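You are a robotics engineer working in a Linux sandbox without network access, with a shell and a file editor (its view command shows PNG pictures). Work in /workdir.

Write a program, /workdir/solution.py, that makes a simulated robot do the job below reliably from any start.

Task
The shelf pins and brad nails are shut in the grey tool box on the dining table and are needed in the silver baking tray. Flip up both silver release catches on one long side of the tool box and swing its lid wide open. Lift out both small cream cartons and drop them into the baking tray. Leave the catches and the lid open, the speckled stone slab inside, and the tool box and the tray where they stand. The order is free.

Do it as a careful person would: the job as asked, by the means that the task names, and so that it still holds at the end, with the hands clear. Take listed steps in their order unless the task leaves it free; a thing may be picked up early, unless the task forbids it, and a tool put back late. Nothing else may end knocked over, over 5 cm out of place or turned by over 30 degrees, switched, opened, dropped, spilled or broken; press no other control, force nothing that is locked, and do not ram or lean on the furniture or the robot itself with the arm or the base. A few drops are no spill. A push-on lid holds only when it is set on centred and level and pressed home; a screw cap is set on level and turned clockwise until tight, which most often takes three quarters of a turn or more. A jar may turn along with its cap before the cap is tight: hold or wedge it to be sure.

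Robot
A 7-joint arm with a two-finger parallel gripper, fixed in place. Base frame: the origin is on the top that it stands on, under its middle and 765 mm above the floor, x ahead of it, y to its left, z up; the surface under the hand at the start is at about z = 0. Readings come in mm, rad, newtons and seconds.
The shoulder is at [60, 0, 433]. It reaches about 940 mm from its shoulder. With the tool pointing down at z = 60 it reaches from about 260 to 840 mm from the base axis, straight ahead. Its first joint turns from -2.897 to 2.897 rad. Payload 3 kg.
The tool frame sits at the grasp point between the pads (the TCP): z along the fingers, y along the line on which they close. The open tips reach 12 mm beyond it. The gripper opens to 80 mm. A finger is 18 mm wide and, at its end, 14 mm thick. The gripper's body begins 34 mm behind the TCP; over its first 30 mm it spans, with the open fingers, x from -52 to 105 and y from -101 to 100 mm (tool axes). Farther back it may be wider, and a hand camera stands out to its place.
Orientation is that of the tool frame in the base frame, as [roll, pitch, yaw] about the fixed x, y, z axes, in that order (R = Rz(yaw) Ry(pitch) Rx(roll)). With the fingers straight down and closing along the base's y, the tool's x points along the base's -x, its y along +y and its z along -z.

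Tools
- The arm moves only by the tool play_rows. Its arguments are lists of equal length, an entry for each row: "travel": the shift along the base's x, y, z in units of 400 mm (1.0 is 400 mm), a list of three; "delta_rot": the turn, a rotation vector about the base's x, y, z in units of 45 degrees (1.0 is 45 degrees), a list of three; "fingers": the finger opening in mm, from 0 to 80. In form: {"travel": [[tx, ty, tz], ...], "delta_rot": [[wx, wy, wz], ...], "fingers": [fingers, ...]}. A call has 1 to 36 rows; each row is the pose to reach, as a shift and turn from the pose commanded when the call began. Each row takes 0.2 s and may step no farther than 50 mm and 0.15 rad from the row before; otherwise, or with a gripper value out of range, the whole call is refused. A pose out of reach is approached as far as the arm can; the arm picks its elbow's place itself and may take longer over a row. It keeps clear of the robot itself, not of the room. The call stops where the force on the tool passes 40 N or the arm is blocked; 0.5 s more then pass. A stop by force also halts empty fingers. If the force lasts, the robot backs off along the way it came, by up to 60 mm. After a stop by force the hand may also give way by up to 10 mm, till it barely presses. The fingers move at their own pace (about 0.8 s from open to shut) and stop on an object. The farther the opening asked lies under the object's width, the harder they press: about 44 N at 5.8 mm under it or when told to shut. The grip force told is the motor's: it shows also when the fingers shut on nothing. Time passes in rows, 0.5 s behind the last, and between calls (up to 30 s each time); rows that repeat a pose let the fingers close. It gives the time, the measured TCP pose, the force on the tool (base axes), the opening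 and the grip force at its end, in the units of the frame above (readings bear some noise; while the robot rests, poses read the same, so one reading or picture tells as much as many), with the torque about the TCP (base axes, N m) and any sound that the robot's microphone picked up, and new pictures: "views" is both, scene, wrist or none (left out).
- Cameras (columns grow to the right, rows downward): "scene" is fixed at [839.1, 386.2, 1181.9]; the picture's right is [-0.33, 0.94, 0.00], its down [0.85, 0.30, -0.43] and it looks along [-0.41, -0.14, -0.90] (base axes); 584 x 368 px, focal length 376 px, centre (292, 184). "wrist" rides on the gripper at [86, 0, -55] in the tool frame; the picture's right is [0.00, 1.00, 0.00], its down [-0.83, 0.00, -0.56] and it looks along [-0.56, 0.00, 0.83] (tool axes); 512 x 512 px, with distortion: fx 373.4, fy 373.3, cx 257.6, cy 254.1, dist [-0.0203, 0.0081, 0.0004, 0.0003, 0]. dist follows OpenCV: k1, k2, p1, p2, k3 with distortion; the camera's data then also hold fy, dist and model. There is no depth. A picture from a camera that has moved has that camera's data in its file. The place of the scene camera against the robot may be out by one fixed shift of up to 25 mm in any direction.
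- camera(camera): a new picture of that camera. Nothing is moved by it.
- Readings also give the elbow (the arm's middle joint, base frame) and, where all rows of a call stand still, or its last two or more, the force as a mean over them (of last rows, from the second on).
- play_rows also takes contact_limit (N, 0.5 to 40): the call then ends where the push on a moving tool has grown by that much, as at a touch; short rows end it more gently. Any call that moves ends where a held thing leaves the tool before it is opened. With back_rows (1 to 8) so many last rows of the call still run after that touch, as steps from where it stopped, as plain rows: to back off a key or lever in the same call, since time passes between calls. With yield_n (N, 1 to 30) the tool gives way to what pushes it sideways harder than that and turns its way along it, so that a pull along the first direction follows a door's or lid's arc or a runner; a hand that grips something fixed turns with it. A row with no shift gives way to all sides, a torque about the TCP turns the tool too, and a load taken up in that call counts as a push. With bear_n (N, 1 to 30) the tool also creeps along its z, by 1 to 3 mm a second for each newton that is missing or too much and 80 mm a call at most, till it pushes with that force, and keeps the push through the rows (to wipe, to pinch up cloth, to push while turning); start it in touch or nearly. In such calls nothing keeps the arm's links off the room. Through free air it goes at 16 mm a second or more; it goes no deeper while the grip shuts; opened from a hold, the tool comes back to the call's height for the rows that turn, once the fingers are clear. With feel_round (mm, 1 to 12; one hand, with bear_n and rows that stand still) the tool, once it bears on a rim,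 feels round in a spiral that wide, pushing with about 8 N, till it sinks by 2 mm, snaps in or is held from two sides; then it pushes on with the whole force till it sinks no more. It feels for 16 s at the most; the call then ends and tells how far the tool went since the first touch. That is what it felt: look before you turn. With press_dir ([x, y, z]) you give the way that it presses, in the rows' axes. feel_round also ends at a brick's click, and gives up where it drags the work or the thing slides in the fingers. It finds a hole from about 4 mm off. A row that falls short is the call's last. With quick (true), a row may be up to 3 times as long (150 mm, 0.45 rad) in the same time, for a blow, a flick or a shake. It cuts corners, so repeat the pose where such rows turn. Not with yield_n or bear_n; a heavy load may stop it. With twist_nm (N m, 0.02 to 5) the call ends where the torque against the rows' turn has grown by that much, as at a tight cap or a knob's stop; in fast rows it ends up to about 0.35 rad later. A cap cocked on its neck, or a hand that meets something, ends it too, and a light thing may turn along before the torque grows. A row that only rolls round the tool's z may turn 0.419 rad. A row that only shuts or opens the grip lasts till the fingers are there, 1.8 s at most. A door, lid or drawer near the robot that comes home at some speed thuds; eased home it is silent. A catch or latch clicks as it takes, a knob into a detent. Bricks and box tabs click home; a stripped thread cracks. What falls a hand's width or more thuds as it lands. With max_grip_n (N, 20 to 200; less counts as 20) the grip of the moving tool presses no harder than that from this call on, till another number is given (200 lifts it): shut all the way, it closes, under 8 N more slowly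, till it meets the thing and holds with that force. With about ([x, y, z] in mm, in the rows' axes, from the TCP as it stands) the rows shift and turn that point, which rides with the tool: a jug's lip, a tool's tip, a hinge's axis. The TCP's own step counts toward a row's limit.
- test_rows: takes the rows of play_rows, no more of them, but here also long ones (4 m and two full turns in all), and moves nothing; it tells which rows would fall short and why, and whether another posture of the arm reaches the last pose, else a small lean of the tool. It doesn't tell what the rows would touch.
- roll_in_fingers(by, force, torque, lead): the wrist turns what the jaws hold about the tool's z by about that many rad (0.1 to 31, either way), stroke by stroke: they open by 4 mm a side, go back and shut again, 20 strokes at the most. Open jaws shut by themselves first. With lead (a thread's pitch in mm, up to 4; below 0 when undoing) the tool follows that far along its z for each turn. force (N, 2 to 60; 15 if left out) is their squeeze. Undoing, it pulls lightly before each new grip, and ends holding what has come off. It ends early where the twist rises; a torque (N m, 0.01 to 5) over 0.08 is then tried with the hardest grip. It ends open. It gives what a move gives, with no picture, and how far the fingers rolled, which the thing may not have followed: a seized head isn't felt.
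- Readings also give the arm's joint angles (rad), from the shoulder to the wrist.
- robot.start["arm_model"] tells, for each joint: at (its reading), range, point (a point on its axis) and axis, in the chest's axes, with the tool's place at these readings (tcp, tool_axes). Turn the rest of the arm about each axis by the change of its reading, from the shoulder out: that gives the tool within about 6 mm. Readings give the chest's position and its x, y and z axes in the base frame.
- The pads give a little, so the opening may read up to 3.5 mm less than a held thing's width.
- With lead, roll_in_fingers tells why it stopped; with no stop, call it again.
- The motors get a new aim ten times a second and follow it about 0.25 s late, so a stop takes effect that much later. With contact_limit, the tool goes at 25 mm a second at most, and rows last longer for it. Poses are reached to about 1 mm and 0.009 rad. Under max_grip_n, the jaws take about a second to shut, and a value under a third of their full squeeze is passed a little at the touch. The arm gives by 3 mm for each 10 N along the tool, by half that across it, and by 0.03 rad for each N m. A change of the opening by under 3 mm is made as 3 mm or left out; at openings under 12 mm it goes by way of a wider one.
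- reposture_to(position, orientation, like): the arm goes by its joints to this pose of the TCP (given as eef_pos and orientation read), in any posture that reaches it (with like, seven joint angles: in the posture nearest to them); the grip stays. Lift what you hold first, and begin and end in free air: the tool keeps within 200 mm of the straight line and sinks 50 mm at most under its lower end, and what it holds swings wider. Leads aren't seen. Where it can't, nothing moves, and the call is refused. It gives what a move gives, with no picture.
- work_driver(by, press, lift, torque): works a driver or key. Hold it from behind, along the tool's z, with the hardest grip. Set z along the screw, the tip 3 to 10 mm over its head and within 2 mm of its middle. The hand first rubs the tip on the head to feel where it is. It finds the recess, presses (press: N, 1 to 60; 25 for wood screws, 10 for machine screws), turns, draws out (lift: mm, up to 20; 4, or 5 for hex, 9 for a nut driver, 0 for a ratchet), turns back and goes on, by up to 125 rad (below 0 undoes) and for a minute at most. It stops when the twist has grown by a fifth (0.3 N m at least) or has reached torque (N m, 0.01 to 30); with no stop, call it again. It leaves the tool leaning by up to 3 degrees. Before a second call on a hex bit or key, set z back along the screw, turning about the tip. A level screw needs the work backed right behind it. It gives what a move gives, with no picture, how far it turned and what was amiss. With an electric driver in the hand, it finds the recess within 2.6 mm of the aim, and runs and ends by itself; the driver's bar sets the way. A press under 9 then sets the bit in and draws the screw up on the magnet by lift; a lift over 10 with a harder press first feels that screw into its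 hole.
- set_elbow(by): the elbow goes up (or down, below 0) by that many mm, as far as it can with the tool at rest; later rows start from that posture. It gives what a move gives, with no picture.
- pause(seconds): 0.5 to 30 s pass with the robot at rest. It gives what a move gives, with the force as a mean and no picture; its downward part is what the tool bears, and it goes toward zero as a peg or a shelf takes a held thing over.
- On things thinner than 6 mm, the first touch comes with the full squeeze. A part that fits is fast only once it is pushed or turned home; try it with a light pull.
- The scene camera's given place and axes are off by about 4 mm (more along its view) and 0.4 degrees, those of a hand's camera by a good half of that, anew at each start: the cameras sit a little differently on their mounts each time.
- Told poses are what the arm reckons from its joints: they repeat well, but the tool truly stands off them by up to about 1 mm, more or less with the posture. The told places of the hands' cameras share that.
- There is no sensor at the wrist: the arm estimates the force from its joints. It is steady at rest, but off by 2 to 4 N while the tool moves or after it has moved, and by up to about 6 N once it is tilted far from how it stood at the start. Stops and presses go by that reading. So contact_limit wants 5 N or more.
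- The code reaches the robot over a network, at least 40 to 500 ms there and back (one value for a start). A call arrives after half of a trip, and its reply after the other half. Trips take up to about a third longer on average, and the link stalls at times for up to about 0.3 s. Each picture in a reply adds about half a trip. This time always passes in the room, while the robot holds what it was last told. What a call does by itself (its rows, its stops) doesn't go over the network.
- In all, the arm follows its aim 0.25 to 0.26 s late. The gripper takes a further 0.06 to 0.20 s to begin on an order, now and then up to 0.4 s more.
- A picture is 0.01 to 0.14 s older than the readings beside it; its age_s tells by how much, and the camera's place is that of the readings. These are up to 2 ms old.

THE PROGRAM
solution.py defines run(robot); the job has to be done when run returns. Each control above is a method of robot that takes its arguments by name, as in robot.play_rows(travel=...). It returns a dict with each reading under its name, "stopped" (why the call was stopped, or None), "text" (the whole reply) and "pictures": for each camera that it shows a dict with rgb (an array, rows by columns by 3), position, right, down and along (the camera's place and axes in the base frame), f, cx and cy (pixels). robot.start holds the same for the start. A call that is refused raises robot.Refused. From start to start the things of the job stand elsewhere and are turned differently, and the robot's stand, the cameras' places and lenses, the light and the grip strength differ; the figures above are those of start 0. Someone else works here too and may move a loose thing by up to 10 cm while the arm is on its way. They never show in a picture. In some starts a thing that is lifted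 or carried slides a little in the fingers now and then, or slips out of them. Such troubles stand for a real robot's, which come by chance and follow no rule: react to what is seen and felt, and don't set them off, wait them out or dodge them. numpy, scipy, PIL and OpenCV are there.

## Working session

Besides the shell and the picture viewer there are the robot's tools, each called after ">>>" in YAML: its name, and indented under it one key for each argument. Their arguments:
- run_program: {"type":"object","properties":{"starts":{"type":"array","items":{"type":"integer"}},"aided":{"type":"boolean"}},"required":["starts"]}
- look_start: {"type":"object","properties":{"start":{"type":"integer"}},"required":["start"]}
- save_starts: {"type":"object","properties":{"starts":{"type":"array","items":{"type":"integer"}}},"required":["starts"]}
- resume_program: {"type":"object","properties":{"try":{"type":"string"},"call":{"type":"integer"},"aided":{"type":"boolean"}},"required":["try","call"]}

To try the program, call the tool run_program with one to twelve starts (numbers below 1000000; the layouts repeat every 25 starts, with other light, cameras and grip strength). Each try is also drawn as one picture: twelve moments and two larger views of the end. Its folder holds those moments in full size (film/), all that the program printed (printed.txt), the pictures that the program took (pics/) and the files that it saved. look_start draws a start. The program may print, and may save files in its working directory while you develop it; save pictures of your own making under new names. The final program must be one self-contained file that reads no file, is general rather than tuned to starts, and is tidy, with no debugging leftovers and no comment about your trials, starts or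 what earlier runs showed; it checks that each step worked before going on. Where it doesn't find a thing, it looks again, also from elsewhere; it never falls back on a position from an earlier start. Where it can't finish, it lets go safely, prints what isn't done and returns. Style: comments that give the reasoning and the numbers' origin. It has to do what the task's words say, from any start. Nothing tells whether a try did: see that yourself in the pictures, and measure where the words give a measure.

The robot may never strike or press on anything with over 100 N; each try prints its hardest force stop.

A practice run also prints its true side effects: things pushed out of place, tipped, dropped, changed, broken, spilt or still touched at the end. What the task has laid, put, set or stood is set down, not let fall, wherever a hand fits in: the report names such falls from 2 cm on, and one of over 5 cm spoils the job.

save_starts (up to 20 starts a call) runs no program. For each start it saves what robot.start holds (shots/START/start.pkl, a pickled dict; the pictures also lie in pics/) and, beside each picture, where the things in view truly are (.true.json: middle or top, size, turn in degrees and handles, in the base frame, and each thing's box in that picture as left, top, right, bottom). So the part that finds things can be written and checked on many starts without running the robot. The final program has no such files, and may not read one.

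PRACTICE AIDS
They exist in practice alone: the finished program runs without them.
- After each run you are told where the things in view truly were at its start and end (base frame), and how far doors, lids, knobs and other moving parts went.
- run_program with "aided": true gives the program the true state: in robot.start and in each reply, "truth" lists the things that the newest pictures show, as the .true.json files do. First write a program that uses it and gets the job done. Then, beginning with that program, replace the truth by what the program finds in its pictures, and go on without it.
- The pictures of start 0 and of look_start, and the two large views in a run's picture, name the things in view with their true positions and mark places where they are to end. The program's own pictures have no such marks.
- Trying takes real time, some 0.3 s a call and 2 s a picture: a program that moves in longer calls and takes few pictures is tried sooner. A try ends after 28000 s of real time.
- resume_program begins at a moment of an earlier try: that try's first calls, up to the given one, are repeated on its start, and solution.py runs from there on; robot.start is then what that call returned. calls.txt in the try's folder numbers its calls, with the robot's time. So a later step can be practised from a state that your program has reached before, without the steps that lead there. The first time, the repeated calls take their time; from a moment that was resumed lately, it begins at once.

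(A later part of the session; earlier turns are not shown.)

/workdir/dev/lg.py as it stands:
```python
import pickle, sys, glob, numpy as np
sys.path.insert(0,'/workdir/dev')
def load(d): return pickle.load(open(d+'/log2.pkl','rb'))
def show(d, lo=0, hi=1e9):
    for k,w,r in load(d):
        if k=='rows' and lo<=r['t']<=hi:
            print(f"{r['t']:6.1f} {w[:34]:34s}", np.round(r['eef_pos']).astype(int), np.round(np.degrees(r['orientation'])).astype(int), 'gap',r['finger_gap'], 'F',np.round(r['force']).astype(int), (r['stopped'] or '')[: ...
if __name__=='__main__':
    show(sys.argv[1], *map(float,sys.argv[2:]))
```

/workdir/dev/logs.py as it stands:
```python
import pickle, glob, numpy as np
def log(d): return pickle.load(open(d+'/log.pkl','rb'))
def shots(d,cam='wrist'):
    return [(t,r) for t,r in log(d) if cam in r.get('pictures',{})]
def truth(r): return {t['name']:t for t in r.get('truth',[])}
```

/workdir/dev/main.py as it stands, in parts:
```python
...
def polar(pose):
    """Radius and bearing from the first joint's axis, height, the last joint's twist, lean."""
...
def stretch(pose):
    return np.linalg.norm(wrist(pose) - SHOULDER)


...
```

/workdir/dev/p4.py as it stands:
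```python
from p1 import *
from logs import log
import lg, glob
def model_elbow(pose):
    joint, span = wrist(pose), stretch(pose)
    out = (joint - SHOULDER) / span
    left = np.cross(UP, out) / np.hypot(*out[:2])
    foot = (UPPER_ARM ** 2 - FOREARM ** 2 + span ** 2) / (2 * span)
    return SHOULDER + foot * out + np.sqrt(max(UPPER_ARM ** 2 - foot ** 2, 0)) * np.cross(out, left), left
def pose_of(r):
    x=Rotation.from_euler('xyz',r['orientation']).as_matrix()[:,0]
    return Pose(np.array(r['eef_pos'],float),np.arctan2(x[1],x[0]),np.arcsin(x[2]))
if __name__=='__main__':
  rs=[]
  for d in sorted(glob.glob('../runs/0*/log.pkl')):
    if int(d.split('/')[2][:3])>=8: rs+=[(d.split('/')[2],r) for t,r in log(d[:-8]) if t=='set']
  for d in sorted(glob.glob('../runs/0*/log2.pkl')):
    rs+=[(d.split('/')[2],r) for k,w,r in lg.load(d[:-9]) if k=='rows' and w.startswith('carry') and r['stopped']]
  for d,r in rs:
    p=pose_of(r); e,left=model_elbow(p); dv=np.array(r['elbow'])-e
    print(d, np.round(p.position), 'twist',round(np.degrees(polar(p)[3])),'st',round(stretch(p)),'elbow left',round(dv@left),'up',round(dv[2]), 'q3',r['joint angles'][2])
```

```bash
cd /workdir/dev && python3 - <<'E'
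from p4 import *
for d,t0 in (('019_start150',133),('018_start125',178)):
    L=lg.load('../runs/'+d)
    for i,(k,w,r) in enumerate(L):
        if k=='rows' and t0-7<r['t']<t0+1:
            p=pose_of(r); print(d,r['t'],w[:20],np.round(p.position),'tw',round(np.degrees(polar(p)[3])),'lean',round(np.degrees(p.lean)),'st',round(stretch(p)),np.round(np.degrees(r['joint angles'])),[l for l in r['text'].split('\n') if 'reach' in l])
E
python3 lg.py ../runs/019_start154 95 200 | cut -c1-130 | grep -v "travel<pick\|elbow" | head -60
```

```text
019_start150 127.0 carry<work_on_a_cart [444. 585.  57.] tw -106 lean 22 st 676 [56. 68. -6. 66. 27. 62. 41.] []
019_start150 128.6 carry<work_on_a_cart [444. 585.  57.] tw -106 lean 22 st 677 [56. 68. -6. 66. 27. 62. 41.] []
019_start150 130.1 carry<work_on_a_cart [445. 585. 215.] tw -105 lean 22 st 656 [57. 50. -6. 75. 25. 71. 45.] []
019_start150 133.0 travel<look_down_at< [450. 589. 403.] tw -76 lean 23 st 720 [ 54.  61.  -4.  25.  15. 114.  30.] ['out of reach, approached as far as the arm can: row 10 (row 10: the arm is stretched; short by 5.0 mm and 0.122 rad)']
018_start125 171.3 travel<look_down_at< [637. 341. 330.] tw -91 lean 28 st 668 [ 32.  43. -10.  69.  24.  92.  34.] []
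018_start125 175.8 travel<look_down_at< [465. 601. 330.] tw -116 lean 28 st 682 [52. 47. -4. 63. 28. 84. 58.] []
018_start125 178.4 travel<look_down_at< [472. 599. 399.] tw -103 lean 28 st 720 [ 49.  62.  -0.  26.  23. 109.  55.] ['out of reach, approached as far as the arm can: row 5 (row 5: the arm is stretched; short by 7.0 mm and 0.157 rad)']
 102.2 pick_up<carry<work_on_a_carton     [540 171 115] [ 180  -22 -180] gap 80.0 F [-1 -1  1] 
 104.2 carry<work_on_a_carton<move_carton [540 171 115] [ 180  -22 -180] gap 80.0 F [-1 -1  1] 
 105.5 carry<work_on_a_carton<move_carton [540 172 215] [ 180  -22 -180] gap 80.0 F [0 2 0] 
 107.1 travel<carton_sightings<work_on_a_ [571 102 280] [ 180  -22 -180] gap 80.0 F [ 0  3 -1] 
 111.6 travel<drag<work_on_a_carton       [548 106 215] [-180  -22 -179] gap 52.0 F [-1  1  2] 
 113.3 drag<work_on_a_carton<move_cartons [548 105 117] [-180  -22 -179] gap 0.0 F [0 0 2] 
 115.2 drag<work_on_a_carton<move_cartons [548 105  99] [-180  -22 -179] gap 0.0 F [-1  0  2] stopped in row 3: the force on the t
 116.6 drag<work_on_a_carton<move_cartons [549 105  98] [ 180  -22 -179] gap 0.0 F [-3  0  8] 
 119.5 drag<work_on_a_carton<move_cartons [549 140  99] [ 180  -22 -179] gap 0.0 F [ 0 -4  7] 
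 120.9 drag<work_on_a_carton<move_cartons [548 141 215] [ 180  -22 -179] gap 0.0 F [-1  1  1] 
 122.2 travel<carton_sightings<work_on_a_ [571 101 280] [ 180  -22 -180] gap 80.0 F [-1  2  0] 
 130.5 pick_up<carry<work_on_a_carton     [541  32 115] [ 180  -22 -180] gap 80.0 F [0 2 0] 
 131.9 pick_up<carry<work_on_a_carton     [542  32 115] [ 180  -22 -180] gap 80.0 F [0 1 0] 
 134.2 pick_up<carry<work_on_a_carton     [542  32  78] [ 180  -22 -180] gap 80.0 F [0 1 2] 
 136.7 pick_up<carry<work_on_a_carton     [542  32  78] [ 180  -22 -180] gap 63.4 F [-1  2  2] 
 138.9 pick_up<carry<work_on_a_carton     [541  31 215] [ 180  -22 -180] gap 63.4 F [-1  1 -1] 
 144.5 travel<carry<work_on_a_carton      [411 480 215] [ 180  -22 -177] gap 31.6 F [-1  0  2] stopped in row 23: the held thing l
 146.1 carry<work_on_a_carton<move_carton [411 479 215] [ 180  -22 -177] gap 80.0 F [0 1 0] 
 147.0 carry<work_on_a_carton<move_carton [411 479 215] [ 180  -22 -177] gap 80.0 F [0 2 0] 
 149.8 travel<look_down_at<cartons_on_tab [461 479 330] [-180  -28 -180] gap 80.0 F [0 2 2] 
 157.5 pick_up<carry<work_on_a_carton     [474 458  90] [-180  -22 -177] gap 80.0 F [0 0 0] 
 158.8 pick_up<carry<work_on_a_carton     [474 458  90] [-180  -22 -177] gap 80.0 F [0 0 0] 
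 161.1 pick_up<carry<work_on_a_carton     [474 458  52] [-180  -22 -177] gap 80.0 F [0 1 1] 
 163.6 pick_up<carry<work_on_a_carton     [474 458  52] [ 180  -22 -177] gap 63.4 F [0 1 1] 
 165.4 pick_up<carry<work_on_a_carton     [474 458 128] [-180  -22 -177] gap 39.8 F [ 0  2 -1] stopped in row 5: the held thing le
 166.9 carry<work_on_a_carton<move_carton [474 458 127] [-180  -22 -177] gap 80.0 F [0 2 0] 
 168.3 carry<work_on_a_carton<move_carton [474 458 215] [-180  -22 -177] gap 80.0 F [-1  0  0] 
 171.1 travel<look_down_at<cartons_on_tab [524 458 330] [ 180  -28 -180] gap 80.0 F [-1  1  1] 
 178.7 pick_up<carry<work_on_a_carton     [483 458  92] [ 180  -22 -177] gap 80.0 F [-1  0  1] 
 180.1 pick_up<carry<work_on_a_carton     [483 459  92] [ 180  -22 -177] gap 80.0 F [ 0 -1  2] 
 182.3 pick_up<carry<work_on_a_carton     [483 459  54] [ 180  -22 -177] gap 80.0 F [-1  2  2] 
 184.9 pick_up<carry<work_on_a_carton     [483 459  55] [ 180  -22 -177] gap 63.4 F [0 2 1] 
 187.2 pick_up<carry<work_on_a_carton     [483 458 208] [ 180  -22 -177] gap 39.8 F [2 2 1] stopped in row 8: the held thing left 
 188.7 carry<work_on_a_carton<move_carton [483 458 207] [ 180  -22 -177] gap 80.0 F [0 2 0] 
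 189.7 carry<work_on_a_carton<move_carton [482 458 215] [ 180  -22 -177] gap 80.0 F [ 1 -1  0] 
 192.5 travel<look_down_at<cartons_on_tab [533 458 330] [ 180  -28 -180] gap 80.0 F [0 1 0] 
```

```bash
cd /workdir && wc -l dev/main.py && sed -n 1,330p dev/main.py
```

```text
976 dev/main.py
"""Open the grey tool box and move its two cartons into the baking tray.

Things are found by fitting their known outlines to the edges in the pictures.
The catches and the lid are pinched from the sides and led round their hinges.
Each carton is gripped across its width, carried low and set down in the tray.
After each step the fingers' gap or a picture has to show that it worked.

Lengths are in mm; angles are in rad unless a comment says degrees. The sizes of
the things and of the hand were measured in pictures and by touch.
"""

from collections import namedtuple
from itertools import product

import cv2
import numpy as np
from scipy.optimize import least_squares
from scipy.spatial.transform import Rotation

UP = np.array([0.0, 0.0, 1.0])


class Unfinished(Exception):
    """The job cannot go on; the message tells why."""


def wrap(angle):
    return (angle + np.pi) % (2 * np.pi) - np.pi


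class Frame:
    """The place of a thing. Its own axes are called u, v and z."""

    def __init__(self, x, y, z=0.0, yaw=0.0, pitch=0.0, roll=0.0):
        self.values = np.array([x, y, z, yaw, pitch, roll], float)
        self.origin, self.yaw = self.values[:3], yaw
        self.axes = Rotation.from_euler("ZYX", [yaw, pitch, roll]).as_matrix()

    def at(self, points):
        return self.origin + np.asarray(points, float) @ self.axes.T

    def local(self, points):
        return (points - self.origin) @ self.axes

    def facing(self, direction):
        """The frame, turned by half a turn if its u axis points against the direction."""
        return Frame(*self.origin, self.yaw + np.pi * (self.axes[:, 0] @ direction < 0))


# ------------------------------------------------------------------ pictures

class View:
    """A picture together with the geometry of the camera that took it."""

    def __init__(self, picture, mount=(0.0,) * 6):
        # On a log scale an edge is as strong in dim light as in bright light. The
        # tenth of white that is added first keeps the grain in black areas small.
        grey = cv2.GaussianBlur(picture["rgb"].astype(np.float32).mean(axis=2), (0, 0), 0.7)
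        self.shade = np.log(grey + max(6.0, float(np.percentile(grey, 97)) / 10))
        self.white = np.percentile(self.shade, 97)
        self.origin = np.array(picture["position"], float)
        self.axes = np.array([picture[key] for key in ("right", "down", "along")], float).T
        self.focal = np.array([picture["f"], picture.get("fy", picture["f"])])
        self.centre = np.array([picture["cx"], picture["cy"]]) - 0.5  # as an array index
        self.distortion = picture.get("dist", np.zeros(5))
        self.mount = np.array(mount)  # how far the camera is shifted and turned on its mount

    def project(self, points):
        """Pixels of points in the base frame, by OpenCV's lens model."""
        p = (points - self.origin) @ self.axes
        p = p - self.mount[:3] - np.cross(self.mount[3:], p)
        xy = (p[..., :2] / np.maximum(p[..., 2:], 1.0)).clip(-2, 2)
        k1, k2, p1, p2, k3 = self.distortion
        r2 = (xy ** 2).sum(axis=-1, keepdims=True)
        scale = 1 + r2 * (k1 + r2 * (k2 + r2 * k3)) + 2 * (xy @ [p2, p1])[..., None]
        return (xy * scale + r2 * [p2, p1]) * self.focal + self.centre

    def patch(self, frame, half_u, half_v, z=0.0):
        """The shade on a rectangle of a thing, seen square on at 1 mm a pixel."""
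        u, v = np.meshgrid(np.arange(-half_u, half_u), np.arange(-half_v, half_v))
        return sample(self.shade, self.project(frame.at(np.dstack([u, v, np.full(u.shape, z)]))))


def sample(image, pixels):
    """The image's values at an array of pixels, NaN outside it."""
    flat = pixels.reshape(-1, pixels.shape[-2], 2).astype(np.float32)
    return cv2.remap(image, flat, None, cv2.INTER_LINEAR, borderValue=np.nan).reshape(pixels.shape[:-1])


# An outline is an array with a row for each short piece of edge: start, end, sign.
# The sign is 1 if the right side is the brighter one, -1 if the left, 0 if either may be.

def line(start, end, sign=0, piece=25.0):
    points = np.linspace(start, end, 1 + max(1, round(np.linalg.norm(np.subtract(end, start)) / piece)))
    return np.c_[points[:-1], points[1:], np.full(len(points) - 1, sign)]


def rectangle(half_u, half_v, z, v=0.0, sign=0, corner=3.0, piece=25.0):
    """A level rectangle without its corners; sign 1 means brighter outside."""
    a, b = half_u - corner, half_v - corner
    sides = [(half_u, -b, half_u, b), (a, half_v, -a, half_v),
             (-half_u, b, -half_u, -b), (-a, -half_v, a, -half_v)]
    return np.vstack([line((u0, v + v0, z), (u1, v + v1, z), sign, piece) for u0, v0, u1, v1 in sides])


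def search(view, outline, centre, reach, cell, z=0.0, count=3, faint=0.04):
    """The best few (score, frame) for a level outline that is the same after half a turn.

    The picture is laid flat at each height of the outline and correlated with it at
    every yaw. Edges count by direction, not by contrast, once they are clearly more
    than faint (shade per cell). A score of 1 means that every edge is there.
    """
    radius = int(np.linalg.norm(outline[:, :2], axis=1).max() / cell) + 4
    half = cv2.getOptimalDFTSize(int(reach / cell) + radius)
    ticks = np.arange(-half, half) * cell
    x, y = np.meshgrid(centre[0] + ticks, centre[1] + ticks)

    layers = []
    for height, signed in {(row[2], row[6] != 0) for row in outline}:
        pixels = view.project(np.dstack([x, y, np.full(x.shape, z + height)]))
        pixels_per_cell = cell * view.focal[0] / abs(view.origin[2] - z - height)
        smooth = cv2.GaussianBlur(view.shade, (0, 0), 0.4 * np.clip(pixels_per_cell, 1, 8))
        slope_y, slope_x = np.gradient(sample(smooth, pixels))
        edges = np.nan_to_num(slope_x + 1j * slope_y)
        edges /= np.hypot(np.abs(edges), faint)
        edges = edges if signed else edges ** 2  # squaring makes opposite slopes alike
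        edges = cv2.GaussianBlur(np.dstack([edges.real, edges.imag]), (0, 0), 0.8) @ np.array([1, 1j])
        pieces = outline[(outline[:, 2] == height) & ((outline[:, 6] != 0) == signed)]
        layers.append((np.fft.fft2(edges), pieces, signed))

    yaws = np.radians(np.arange(-90, 90, 4))
    scores = []
    for yaw in yaws:
        spectrum = 0
        for edges, pieces, signed in layers:
            start, end = ((pieces[:, k] + 1j * pieces[:, k + 1]) * np.exp(1j * yaw) / cell for k in (0, 3))
            normal = -1j * (end - start) / np.abs(end - start)
            points = np.linspace(start, end, 9)[1::2].round()
            template = np.zeros(x.shape, complex)
            np.add.at(template, (points.imag.astype(int), points.real.astype(int)),
                      (normal * pieces[:, 6] if signed else normal ** 2) / len(points))
            spectrum = spectrum + edges * np.fft.fft2(template).conj()
        scores.append(np.fft.ifft2(spectrum).real / len(outline))

    best, best_yaw = np.max(scores, axis=0), yaws[np.argmax(scores, axis=0)]
    best[np.maximum(np.abs(x - centre[0]), np.abs(y - centre[1])) > reach] = -1
    found = []
    for _ in range(count):
        peak = np.unravel_index(best.argmax(), best.shape)
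        found.append((best[peak], Frame(x[peak], y[peak], z, best_yaw[peak])))
        best[np.hypot(x - x[peak], y - y[peak]) < 0.4 * radius * cell] = -1
    return found


Match = namedtuple("Match", "pixel normal offset strength seen")


def match_edges(view, outline, frame, span):
    """For each piece of the outline, the likeliest edge up to span pixels beside it."""
    along = view.project(frame.at(np.linspace(outline[:, :3], outline[:, 3:6], 7, axis=1)))
    normal = (along[:, -1] - along[:, 0])[:, ::-1] * [-1, 1]
    normal /= np.linalg.norm(normal, axis=1, keepdims=True) + 1e-9
    offsets = np.arange(-span - 1, span + 1.1, 0.5)
    profile = sample(view.shade, along[:, None] + offsets[:, None, None] * normal[:, None, None]).mean(axis=2)
    seen = np.isfinite(profile).all(axis=1)
    slope = np.nan_to_num(profile[:, 2:] - profile[:, :-2])
    slope = np.where(outline[:, 6:] == 0, np.abs(slope), slope * outline[:, 6:])
    before, here, after, offsets = slope[:, :-2], slope[:, 1:-1], slope[:, 2:], offsets[2:-2]
    # Among clear edges (0.15 a pixel and more) the nearest wins, not the strongest.
    worth = np.minimum(here, 0.15) * (1 - 0.6 * (offsets / span) ** 2) * (here > before) * (here >= after)
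    pick = np.arange(len(outline)), worth.argmax(axis=1)
    parabola = (after - before) / np.maximum(2 * here - before - after, 1e-6)
    offset = offsets[pick[1]] + 0.25 * parabola[pick].clip(-1, 1)
    return Match(along[:, 3] + offset[:, None] * normal, normal, offset, here[pick] * (worth[pick] > 0) * seen, seen)


def support(view, outline, frame, within=1.5):
    """The share of the outline in view that lies within so many pixels of an edge."""
    match = match_edges(view, outline, frame, 3)
    above_grain = np.clip(match.strength / 0.012 - 0.5, 0, 1)
    close = np.clip(2 - np.abs(match.offset) / within, 0, 1)
    return (above_grain * close).sum() / max(match.seen.sum(), 0.6 * len(outline))


def contrast(view, outline, frame):
    """The usual strength of the edges under an outline; grain alone gives 0.02."""
    return np.median(match_edges(view, outline, frame, 4).strength)


def fit(sights, frame, spans, loose=False, calibrate=False):
    """Move the frame until each (view, outline) agrees with its picture.

    The edges are looked for anew in each of the ever narrower spans. A loose thing
    may also rise, sink and tilt. To calibrate is to fit the views' common mount too.
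    """
    # What each value may change by at the cost of one pixel's miss; 0 holds it fixed.
    # The hand camera's mount is said to be off by about 2 mm and 0.2 degrees.
    slack = np.array([1e3, 1e3, 20 * loose, 1e3, 0.1 * loose, 0.1 * loose]
                     + [1.5 * calibrate] * 3 + [0.004 * calibrate] * 3)
    free = slack > 0
    first = np.r_[frame.values, sights[0][0].mount]

    def apply(change):
        values = first.copy()
        values[free] += change
        for view, _ in sights:
            view.mount = values[6:]
        return Frame(*values[:6])

    def misses(change, matches):
        moved = apply(change)
        parts = [change / slack[free]]
        for (view, outline), match in zip(sights, matches):
            miss = view.project(moved.at((outline[:, :3] + outline[:, 3:6]) / 2)) - match.pixel
            parts.append((miss * match.normal).sum(axis=1) * np.minimum(match.strength / 0.05, 1))
        return np.concatenate(parts)

    change = np.zeros(free.sum())
    for span in spans:
        matches = [match_edges(view, outline, apply(change), span) for view, outline in sights]
        change = least_squares(misses, change, args=(matches,), loss="cauchy", f_scale=span / 4,
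                               x_scale="jac", max_nfev=20).x
    return apply(change)


# ---------------------------------------------------------------- the things

# The tool box's frame lies on the table under its middle: u points to the side with
# the catches and v runs along its length. The body is 200 x 400 x 125.
HANDLE = rectangle(9.5, 79.5, 215, sign=1, piece=12)
LID = np.vstack([rectangle(99.5, 199, 178), HANDLE])
LID_FROM_TOP = np.vstack([LID, rectangle(60, 39.5, 181.5, v=-140), rectangle(60, 39.5, 181.5, v=140)])
LIP = np.vstack([line((104, -35, 136), (114, -35, 136), -1, 4),
                 line((118.5, -30, 135), (118.5, 30, 135), -1, 12),
                 line((114, 35, 136), (104, 35, 136), -1, 4)])
LID_FROM_FRONT = np.vstack(
    [LIP, line((99.5, -150, 178), (99.5, 150, 178), -1), line((-99.5, -60, 178), (-99.5, 60, 178))]
    + [line((100.5, v, 125), (100.5, v + 35, 125), -1, 12) for v in (-80, 45)]  # lower edge beside the lip
    + [line((60, v, 181.5), (60, v + 56, 181.5)) for v in (-160, 104)]  # the raised panels' fronts
    + [line((55, v, 181.5), (-40, v, 181.5)) for v in (-100.5, 100.5)])  # and their inner sides
CATCH_V = (-112, 112)
OPEN_CATCH = np.vstack([line((120, -18, 80), (144, -18, 77), piece=8),
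                        line((151, -16, 80), (151, 16, 80), piece=8),
                        line((144, 18, 77), (120, 18, 80), piece=8)])
WALL_TOP, BOX_FLOOR, SLAB_TOP = 125, 4, 24

# Parts that swing, as (u, z) in the box's frame and in degrees. The pads bear on
# "grip" when the TCP stands at "tcp"; the lean keeps the hand's body off the lid. Each
# is let go 3 degrees short of its stop, so that it is never pressed against that.
Hinged = namedtuple("Hinged", "pivot grip tcp lean width opening force angle")
CATCH_SWING = Hinged((104, 91), (114, 135), (118, 140), lean=20, width=40, opening=62, force=20, angle=-97)
LID_SWING = Hinged((-102, 125), (112, 134), (116, 138), lean=28, width=70, opening=80, force=30, angle=102)

# The tray is 390 x 270 x 18; its bright floor ends at a dark wall.
TRAY = np.vstack([rectangle(193, 133, 18, corner=20), rectangle(180, 120, 6, corner=15, sign=-1)])
TRAY_HALF, TRAY_RIM, TRAY_FLOOR = np.array([195, 135]), 18, 4

# A carton's frame lies in the middle of its upper face, u along its length.
Carton = namedtuple("Carton", "frame size strokes", defaults=[None])
CARTON_SIZES = ((100, 65, 60), (100, 60, 65), (65, 60, 100))  # upright, fallen on a side or on an end
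CARTON_COUNT = 2


def carton_points(carton, spread=0.5, z=0.0):
    """Nine points of a level cut through the carton; a spread of 0.5 reaches its corners."""
    grid = np.array(list(product((-spread, 0, spread), (-spread, 0, spread), (0,))))
    return carton.frame.at(grid * carton.size + z * UP)


def lettering(view, carton):
    """The thin dark strokes on the upper face, free of the shadows that fall on it."""
    face = np.nan_to_num(view.patch(carton.frame, carton.size[0] / 2 - 6, carton.size[1] / 2 - 6))
    return np.minimum(cv2.morphologyEx(face, cv2.MORPH_BLACKHAT, np.ones((11, 11))), 0.4)


def printed(strokes):
    """Print covers a quarter of the face; grain and reflections are fainter than 0.08."""
    return np.mean(strokes > 0.08) > 0.06


def same_print(before, now):
    """The print lies as it did. That correlates by 0.8 or more, and by under 0.45 once it is 5 mm off."""
    return np.corrcoef([cv2.GaussianBlur(strokes, (0, 0), 1).ravel() for strokes in (before, now)])[0, 1] > 0.55


def rate_carton(view, carton):
    """From 0 to 2: one point for crisp edges and one for a plain margin inside them."""
    half_u, half_v = carton.size[0] / 2, carton.size[1] / 2
    face = view.patch(carton.frame, half_u, half_v)
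    # Cream card is among the brightest things in view, even in the hand's shadow.
    if np.isnan(face).mean() > 0.4 or np.nanpercentile(face, 70) < view.white - 0.5:
        return 0.0
    margin = rectangle(half_u - 3, half_v - 3, 0, corner=0, piece=2)[:, :3]
    margin = sample(view.shade, view.project(carton.frame.at(margin)))
    steps = np.abs(margin - np.roll(margin, 2))
    edges = support(view, rectangle(half_u, half_v, 0, piece=16), carton.frame, within=0.7)
    return edges + np.mean(steps[np.isfinite(steps)] < 0.06)


def refit_carton(view, carton, spans):
    face = rectangle(carton.size[0] / 2, carton.size[1] / 2, 0, piece=16)
    carton = carton._replace(frame=fit([(view, face)], carton.frame, spans, loose=True))
    return carton._replace(strokes=lettering(view, carton))


def overlap(carton, other):
    inner = other.frame.local(carton_points(carton, 0.35))
    return (np.abs(inner[:, :2]) < np.array(other.size[:2]) / 2).all(axis=1).any()


def find_cartons(view, centre, reach, floors):
    """The cartons that lie near centre on a floor of one of the given heights, best first."""
    rated = []
    for size, floor in product(CARTON_SIZES, floors):
        face, top = rectangle(size[0] / 2, size[1] / 2, 0), floor + size[2]
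        for _, guess in search(view, face, centre, reach, 2.5, z=top, count=5, faint=0.015):
            carton = refit_carton(view, Carton(guess, size), (5, 3))
            # Only the ends are blank. Bare rectangles also arise between other things' edges,
            # so print speaks for a carton; a wrong size shows as a tilt, so that speaks against.
            has_print, is_end = printed(carton.strokes), size[2] > size[0]
            if abs(carton.frame.origin[2] - top) < 20 and not (has_print and is_end):
                tilt = np.hypot(*carton.frame.values[4:])
                rated.append((rate_carton(view, carton) + 0.15 * has_print - 0.3 * tilt, carton))
    cartons = []
    for rating, carton in sorted(rated, key=lambda entry: -entry[0]):
        if rating > 1.85 and not any(overlap(carton, other) for other in cartons):
            cartons.append(carton)
    return cartons
```

```bash
cd /workdir && sed -n 330,660p dev/main.py
```

```text
# ------------------------------------------------------------------- the arm

# The hand never rolls. Its heading is the way from the fingers to the hand camera;
# with a positive lean the fingers point that way too and the camera's side rises.
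Pose = namedtuple("Pose", "position heading lean")

SHOULDER = np.array([60.0, 0.0, 433.0])
UPPER_ARM, FOREARM = 326.6, 392.8  # stretched straight they make 719
HIGH = 400  # at this TCP height the hand passes over the open lid (335) and over bottles

# Points on the hand's lower surface (tool frame): body, bracket at the back, camera.
HAND = np.array(
    [(x, y, z) for x, z in ((-32, -90), (-32, -60), (-26, -34), (0, -34), (26, -34), (32, -60), (32, -90))
     for y in np.linspace(-101, 101, 9)]
    + list(product((-52,), (-50, 0, 50), (-46, -60, -75, -100)))
    + [(x, y, z) for x, z in ((45, -50), (70, -50), (95, -50), (108, -64), (108, -90)) for y in (-30, 0, 30)])

Block = namedtuple("Block", "frame low high")


def tool_axes(pose):
    c, s = np.cos(pose.heading), np.sin(pose.heading)
    x = np.array([c * np.cos(pose.lean), s * np.cos(pose.lean), np.sin(pose.lean)])
    z = np.array([c * np.sin(pose.lean), s * np.sin(pose.lean), -np.cos(pose.lean)])
    return np.c_[x, np.cross(z, x), z]


def raised(pose, by):
    return pose._replace(position=pose.position + by * UP)


def at_least(pose, z):
    return raised(pose, max(0.0, z - pose.position[2]))


def polar(pose):
    """Radius and bearing from the first joint's axis, height, the last joint's twist, lean."""
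    x, y = (pose.position - SHOULDER)[:2]
    bearing = np.arctan2(y, x)
    # The twist is counted from the middle of the last joint's range, 135 degrees
    # from the camera facing outward, so that no turn leads across its stops.
    twist = wrap(pose.heading - bearing + 0.75 * np.pi)
    return np.array([np.hypot(x, y), bearing, pose.position[2], twist, pose.lean])


def from_polar(radius, bearing, z, twist, lean):
    position = np.array([SHOULDER[0] + radius * np.cos(bearing), radius * np.sin(bearing), z])
    return Pose(position, twist + bearing - 0.75 * np.pi, lean)


def path(poses, step):
    """Rows through the poses. They curve round the robot's base and keep under 0.15 rad each."""
    rows = []
    for a, b in zip(map(polar, poses), map(polar, poses[1:])):
        radius, bearing, z, twist, lean = b - a
        length = np.linalg.norm([radius, max(a[0], b[0]) * bearing, z])
        count = max(1, int(np.ceil(max(length / step, np.hypot(bearing + twist, lean) / 0.13))))
        rows += [from_polar(*row) for row in np.linspace(a, b, count + 1)[1:]]
    return rows


def wrist(pose):
    """The wrist joint: 207 behind the TCP and 88 aside from the tool's axis, toward the shoulder."""
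    along = tool_axes(pose)[:, 2]
    behind = pose.position - 207 * along
    aside = np.cross(along, np.cross(SHOULDER - behind, along))
    return behind + 88 * aside / np.linalg.norm(aside)


def stretch(pose):
    return np.linalg.norm(wrist(pose) - SHOULDER)


def reachable(pose):
    """The elbow is short of straight and the last joint (2.9 rad each way) short of its stops."""
    return stretch(pose) < 705 and abs(polar(pose)[3]) < 2.6


def turn_between(a, b):
    _, bearing, _, twist, _ = polar(b) - polar(a)
    return abs(bearing + twist)


def distance(points, block):
    local = block.frame.local(points)
    return np.linalg.norm(local - local.clip(block.low, block.high), axis=1)


def clearance(pose, blocks, opening=80):
    """How near the fingers, hand, wrist and forearm come to any of the blocks."""
    # A finger is 18 wide and 14 thick at its tip, and thickens upward.
    fingers = [(x, side * (opening / 2 + thick), z) for x in (-9, 9) for side in (-1, 1)
               for thick, z in ((0, 12), (14, 12), (18, -10), (25, -30))]
    hand = pose.position + np.vstack([HAND, fingers, (0, 0, -130), (0, 0, -220)]) @ tool_axes(pose).T
    # The elbow is taken to stand upright over the line from the shoulder to the wrist.
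    joint, span = wrist(pose), stretch(pose)
    out = (joint - SHOULDER) / span
    left = np.cross(UP, out) / np.hypot(*out[:2])
    foot = (UPPER_ARM ** 2 - FOREARM ** 2 + span ** 2) / (2 * span)
    elbow = SHOULDER + foot * out + np.sqrt(max(UPPER_ARM ** 2 - foot ** 2, 0)) * np.cross(out, left)
    forearm = np.linspace(joint, (joint + elbow) / 2, 4)
    # Wrist and forearm are balls; the forearm's lower half bulges to the left.
    points = np.vstack([hand, forearm, forearm[:3] + 85 * left])
    radii = np.r_[np.zeros(len(hand) - 2), [52] * 2, [60] * 4, [48] * 3]
    return min((distance(points, block) - radii).min() for block in blocks)


def headroom(pose, blocks, opening=80):
    """The least clearance on the way straight up from the pose, to where the hand is over the lid."""
    return min(clearance(at_least(pose, z), blocks, opening) for z in (0, 140, 215, 270))


def carton_block(carton):
    length, width, height = carton.size
    return Block(carton.frame, (-length / 2, -width / 2, -height), (length / 2, width / 2, 0))


class Arm:
    """Moves by absolute poses; keeps the commanded pose that the rows are counted from."""

    def __init__(self, robot):
        self.robot = robot
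        self.reading = robot.start
        self.opening = 80.0
        self.mount = np.zeros(6)
        self.take_measured_pose()

    def take_measured_pose(self):
        self.axes = Rotation.from_euler("xyz", self.reading["orientation"]).as_matrix()
        x = self.axes[:, 0]
        self.pose = Pose(np.array(self.reading["eef_pos"], float), np.arctan2(x[1], x[0]), np.arcsin(x[2]))

    def move(self, *poses, step=40, opening=None, rest=0, **options):
        """Go through the poses, then rest for so many rows. False if the move ended early."""
        if opening is not None:
            self.opening = opening
        rows = path([self.pose, *poses], step)
        rows += (rows[-1:] or [self.pose]) * rest
        for first in range(0, len(rows), 24):  # 24 rows turn by less than half a turn
            part = rows[first:first + 24]
            turns = Rotation.from_matrix([tool_axes(row) @ self.axes.T for row in part])
            self.reading = self.robot.play_rows(
                travel=[((row.position - self.pose.position) / 400).tolist() for row in part],
                delta_rot=(turns.as_rotvec() / (np.pi / 4)).tolist(),
                fingers=[self.opening] * len(part), **options)
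            if self.reading["stopped"] or "out of reach" in self.reading["text"]:
                self.take_measured_pose()
                return False
            self.pose, self.axes = part[-1], tool_axes(part[-1])
        return True

    def feel(self, *poses, limit=8):
        """Move slowly and stop at a touch; the force reading is off by up to 4 N on the move."""
        return self.move(*poses, step=10, contact_limit=limit)

    def grip(self, force, width):
        self.move(opening=0, max_grip_n=force, rest=6)
        return self.holds(width)

    def holds(self, width):
        """The pads give by up to 3.5 mm; a thing that sits askew reads wider."""
        return self.opening == 0 and abs(self.reading["finger_gap"] - width) < 7

    def release(self, opening=80):
        self.move(opening=opening, rest=4)

    def raise_elbow(self):
        """Left to itself the elbow hangs up to 30 degrees aside, nearer to the lid than planned."""
        self.reading = self.robot.set_elbow(by=100)

    def look(self, camera="wrist"):
        picture = self.robot.camera(camera=camera)["pictures"][camera]
        return View(picture, self.mount) if camera == "wrist" else View(picture)


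# ------------------------------------------------------------------- the job

TRIES = 3
PICK_LEAN = np.radians(22)  # lifts the hand camera over the box's wall and turns it down at the carton
GRIP_DEPTH = 9  # TCP under a carton's top: the whole pad bears, and the hand stays clear of the walls
CARRY_Z = 215  # an upright carton hangs 51 under the TCP, so it passes 39 over the box's wall

ALL_ROUND = np.radians(np.arange(0, 360, 15))

Grasp = namedtuple("Grasp", "worth pose carton")
Spot = namedtuple("Spot", "cost pose landed bare gripped")


def shortfall(have, want):
    return np.maximum(0, want - have) ** 2


def carry_height(carton):
    return CARRY_Z + carton.size[2] - CARTON_SIZES[0][2]


def extents(points):
    """How far the points reach in each level direction."""
    return (points[:, :2] @ [np.cos(ALL_ROUND), np.sin(ALL_ROUND)]).max(axis=0)


def gap(one, other):
    """The width of the widest straight lane between two shapes, given by their extents."""
    return -(one + np.roll(other, len(ALL_ROUND) // 2)).min(axis=-1)


class Job:
    def __init__(self, robot):
        self.arm = Arm(robot)
        self.start_views = [View(picture) for picture in robot.start["pictures"].values()]
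        self.box = self.tray = None
        self.shut_catches = list(CATCH_V)
        self.lid_open = False
        self.placed = []  # the cartons that are in the tray
        self.lost = None  # where a carton was last known to be, if it has gone astray

    def do(self):
        self.find_box()
        self.open_catches()
        self.open_lid()
        self.find_tray()
        self.move_cartons()
        self.check_lid()
        if not self.lid_open:
            raise Unfinished("the lid has not stayed open")

    def left_undone(self):
        steps = [f"open {len(self.shut_catches)} of the catches"] * bool(self.shut_catches)
        steps += ["open the lid"] * (not self.lid_open)
        missing = CARTON_COUNT - len(self.placed)
        return steps + [f"put {missing} of the cartons into the tray"] * (missing > 0)

    def let_go(self):
        """Lower what is held until it rests on something, open the hand and lift it clear."""
        arm = self.arm
        if arm.opening == 0 and arm.reading["finger_gap"] > 10:
            arm.feel(raised(arm.pose, 40 - arm.pose.position[2]), limit=6)
        arm.release()
        arm.move(at_least(arm.pose, HIGH))

    # -------------------------------------------------------- getting about

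    def outward(self, u, v, z, lean):
        """At (u, v, z) of the box with the camera on the catches' side, fingers toward the box."""
        return Pose(self.box.at((u, v, z)), self.box.yaw, -np.radians(lean))

    def over_box(self, z, v=0, lean=PICK_LEAN):
        """Over the box with the camera on the hinge's side, looking straight in."""
        return Pose(self.box.at((30, v, z)), self.box.yaw + np.pi, lean)

    def box_blocks(self, inside=False):
        """The open box as obstacles. From inside its walls count as endlessly thick."""
        lid = Frame(*self.box.at((-102, 0, WALL_TOP)), self.box.yaw, pitch=np.radians(-105))
        blocks = [Block(lid, (0, -200, 0), (205, 200, 55)), Block(lid, (90, -80, 55), (115, 80, 95))]
        if inside:
            walls = [(95, -900, 900, 900), (-900, -900, -95, 900), (-900, 195, 900, 900), (-900, -900, 900, -195)]
        else:
            walls = [(-100, -200, 100, 200), (100, -135, 155, 135)]  # the body and the open catches
        return blocks + [Block(self.box, (u0, v0, 0), (u1, v1, WALL_TOP)) for u0, v0, u1, v1 in walls]

    def in_box(self, point):
        return (np.abs(self.box.local(point)[:2]) < (100, 200)).all()

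    def in_tray(self, carton):
        return (np.abs(self.tray.local(carton_points(carton))[:, :2]) < TRAY_HALF - 5).all()

    def travel(self, pose, *low_ways, **options):
        """Go to the pose by the first of the low ways that clears the open box, or else high up."""
        arm = self.arm
        for way in low_ways:
            if all(clearance(row, self.box_blocks()) > 15 for row in path([arm.pose, *way, pose], 25)):
                return arm.move(*way, pose, **options)
        return arm.move(at_least(arm.pose, HIGH), at_least(pose, HIGH), pose, **options)

    def look_down_at(self, point, z):
        """A picture from straight above the point, taken with the least turn of the hand."""
        poses = []
        for heading in ALL_ROUND:
            # At a lean of 28 degrees the camera stands 50 beside the TCP and looks nearly straight down.
            position = np.array([point[0] - 50 * np.cos(heading), point[1] - 50 * np.sin(heading), z])
            pose = Pose(position, heading, np.radians(28))
            poses.append(pose if clearance(pose, self.box_blocks()) > 30 else at_least(pose, HIGH))
        pose = min(poses, key=lambda p: turn_between(self.arm.pose, p) + shortfall(-stretch(p), -680) / 100
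                   + 10 * (not reachable(p)))
        self.travel(pose, rest=1, opening=80)
        return self.arm.look()

    # ----------------------------------------------- finding box and tray

    def surveys(self):
        """Pictures of the table: those at hand first, then new ones from all round the robot."""
        yield self.start_views + [self.arm.look("scene")]
        for bearing in np.radians([0, 50, 100, -50, -100]):
            self.travel(from_polar(380, bearing, 540, -np.pi / 4, np.radians(10)), rest=1)
            yield [self.arm.look("scene"), self.arm.look()]

    def guesses(self, outline, plausible):
        """Rough places for the outline, the best of each survey first and none twice."""
        tried = []
        for views in self.surveys():
            found = [(score, fit([(view, outline)], frame, (5, 3)), view) for view in views
                     for score, frame in search(view, outline, (300, 0), 900, 6)]
            for score, frame, view in sorted(found, key=lambda entry: -entry[0]):
                radius, bearing = polar(Pose(frame.origin, 0, 0))[:2]
                ahead = 200 < radius < 950 and abs(bearing) < 2
                new = all(np.linalg.norm(frame.origin - old.origin) > 60 for old in tried)
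                # Clutter alone scores about 0.4.
                if score > 0.45 and ahead and new and plausible(view, frame):
                    tried.append(frame)
                    yield frame

    def find_box(self):
        # The handle is black on grey, so its edges are strong even in the far scene camera.
        for guess in self.guesses(LID, lambda view, frame: contrast(view, HANDLE, frame) > 0.25):
            # The lid looks the same from both sides; try the side away from the robot first.
            away = guess.origin - SHOULDER
            if self.measure_box(guess.facing(away)) or self.measure_box(guess.facing(-away)):
                return
        raise Unfinished("the tool box was not found")

    def measure_box(self, guess):
        """Fit the shut lid from above and from the front; False unless its lip is on that side.

        The hand turns by half a turn between the two pictures, so the error of the
        camera's mount changes sign and can be fitted too. That leaves about 1 mm.
        """
        arm, self.box = self.arm, guess
        self.travel(self.over_box(480, lean=np.radians(28)), rest=1, opening=80)
        top = arm.look()
        _, lid = search(top, LID, guess.origin, 150, 4, count=1)[0]
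```

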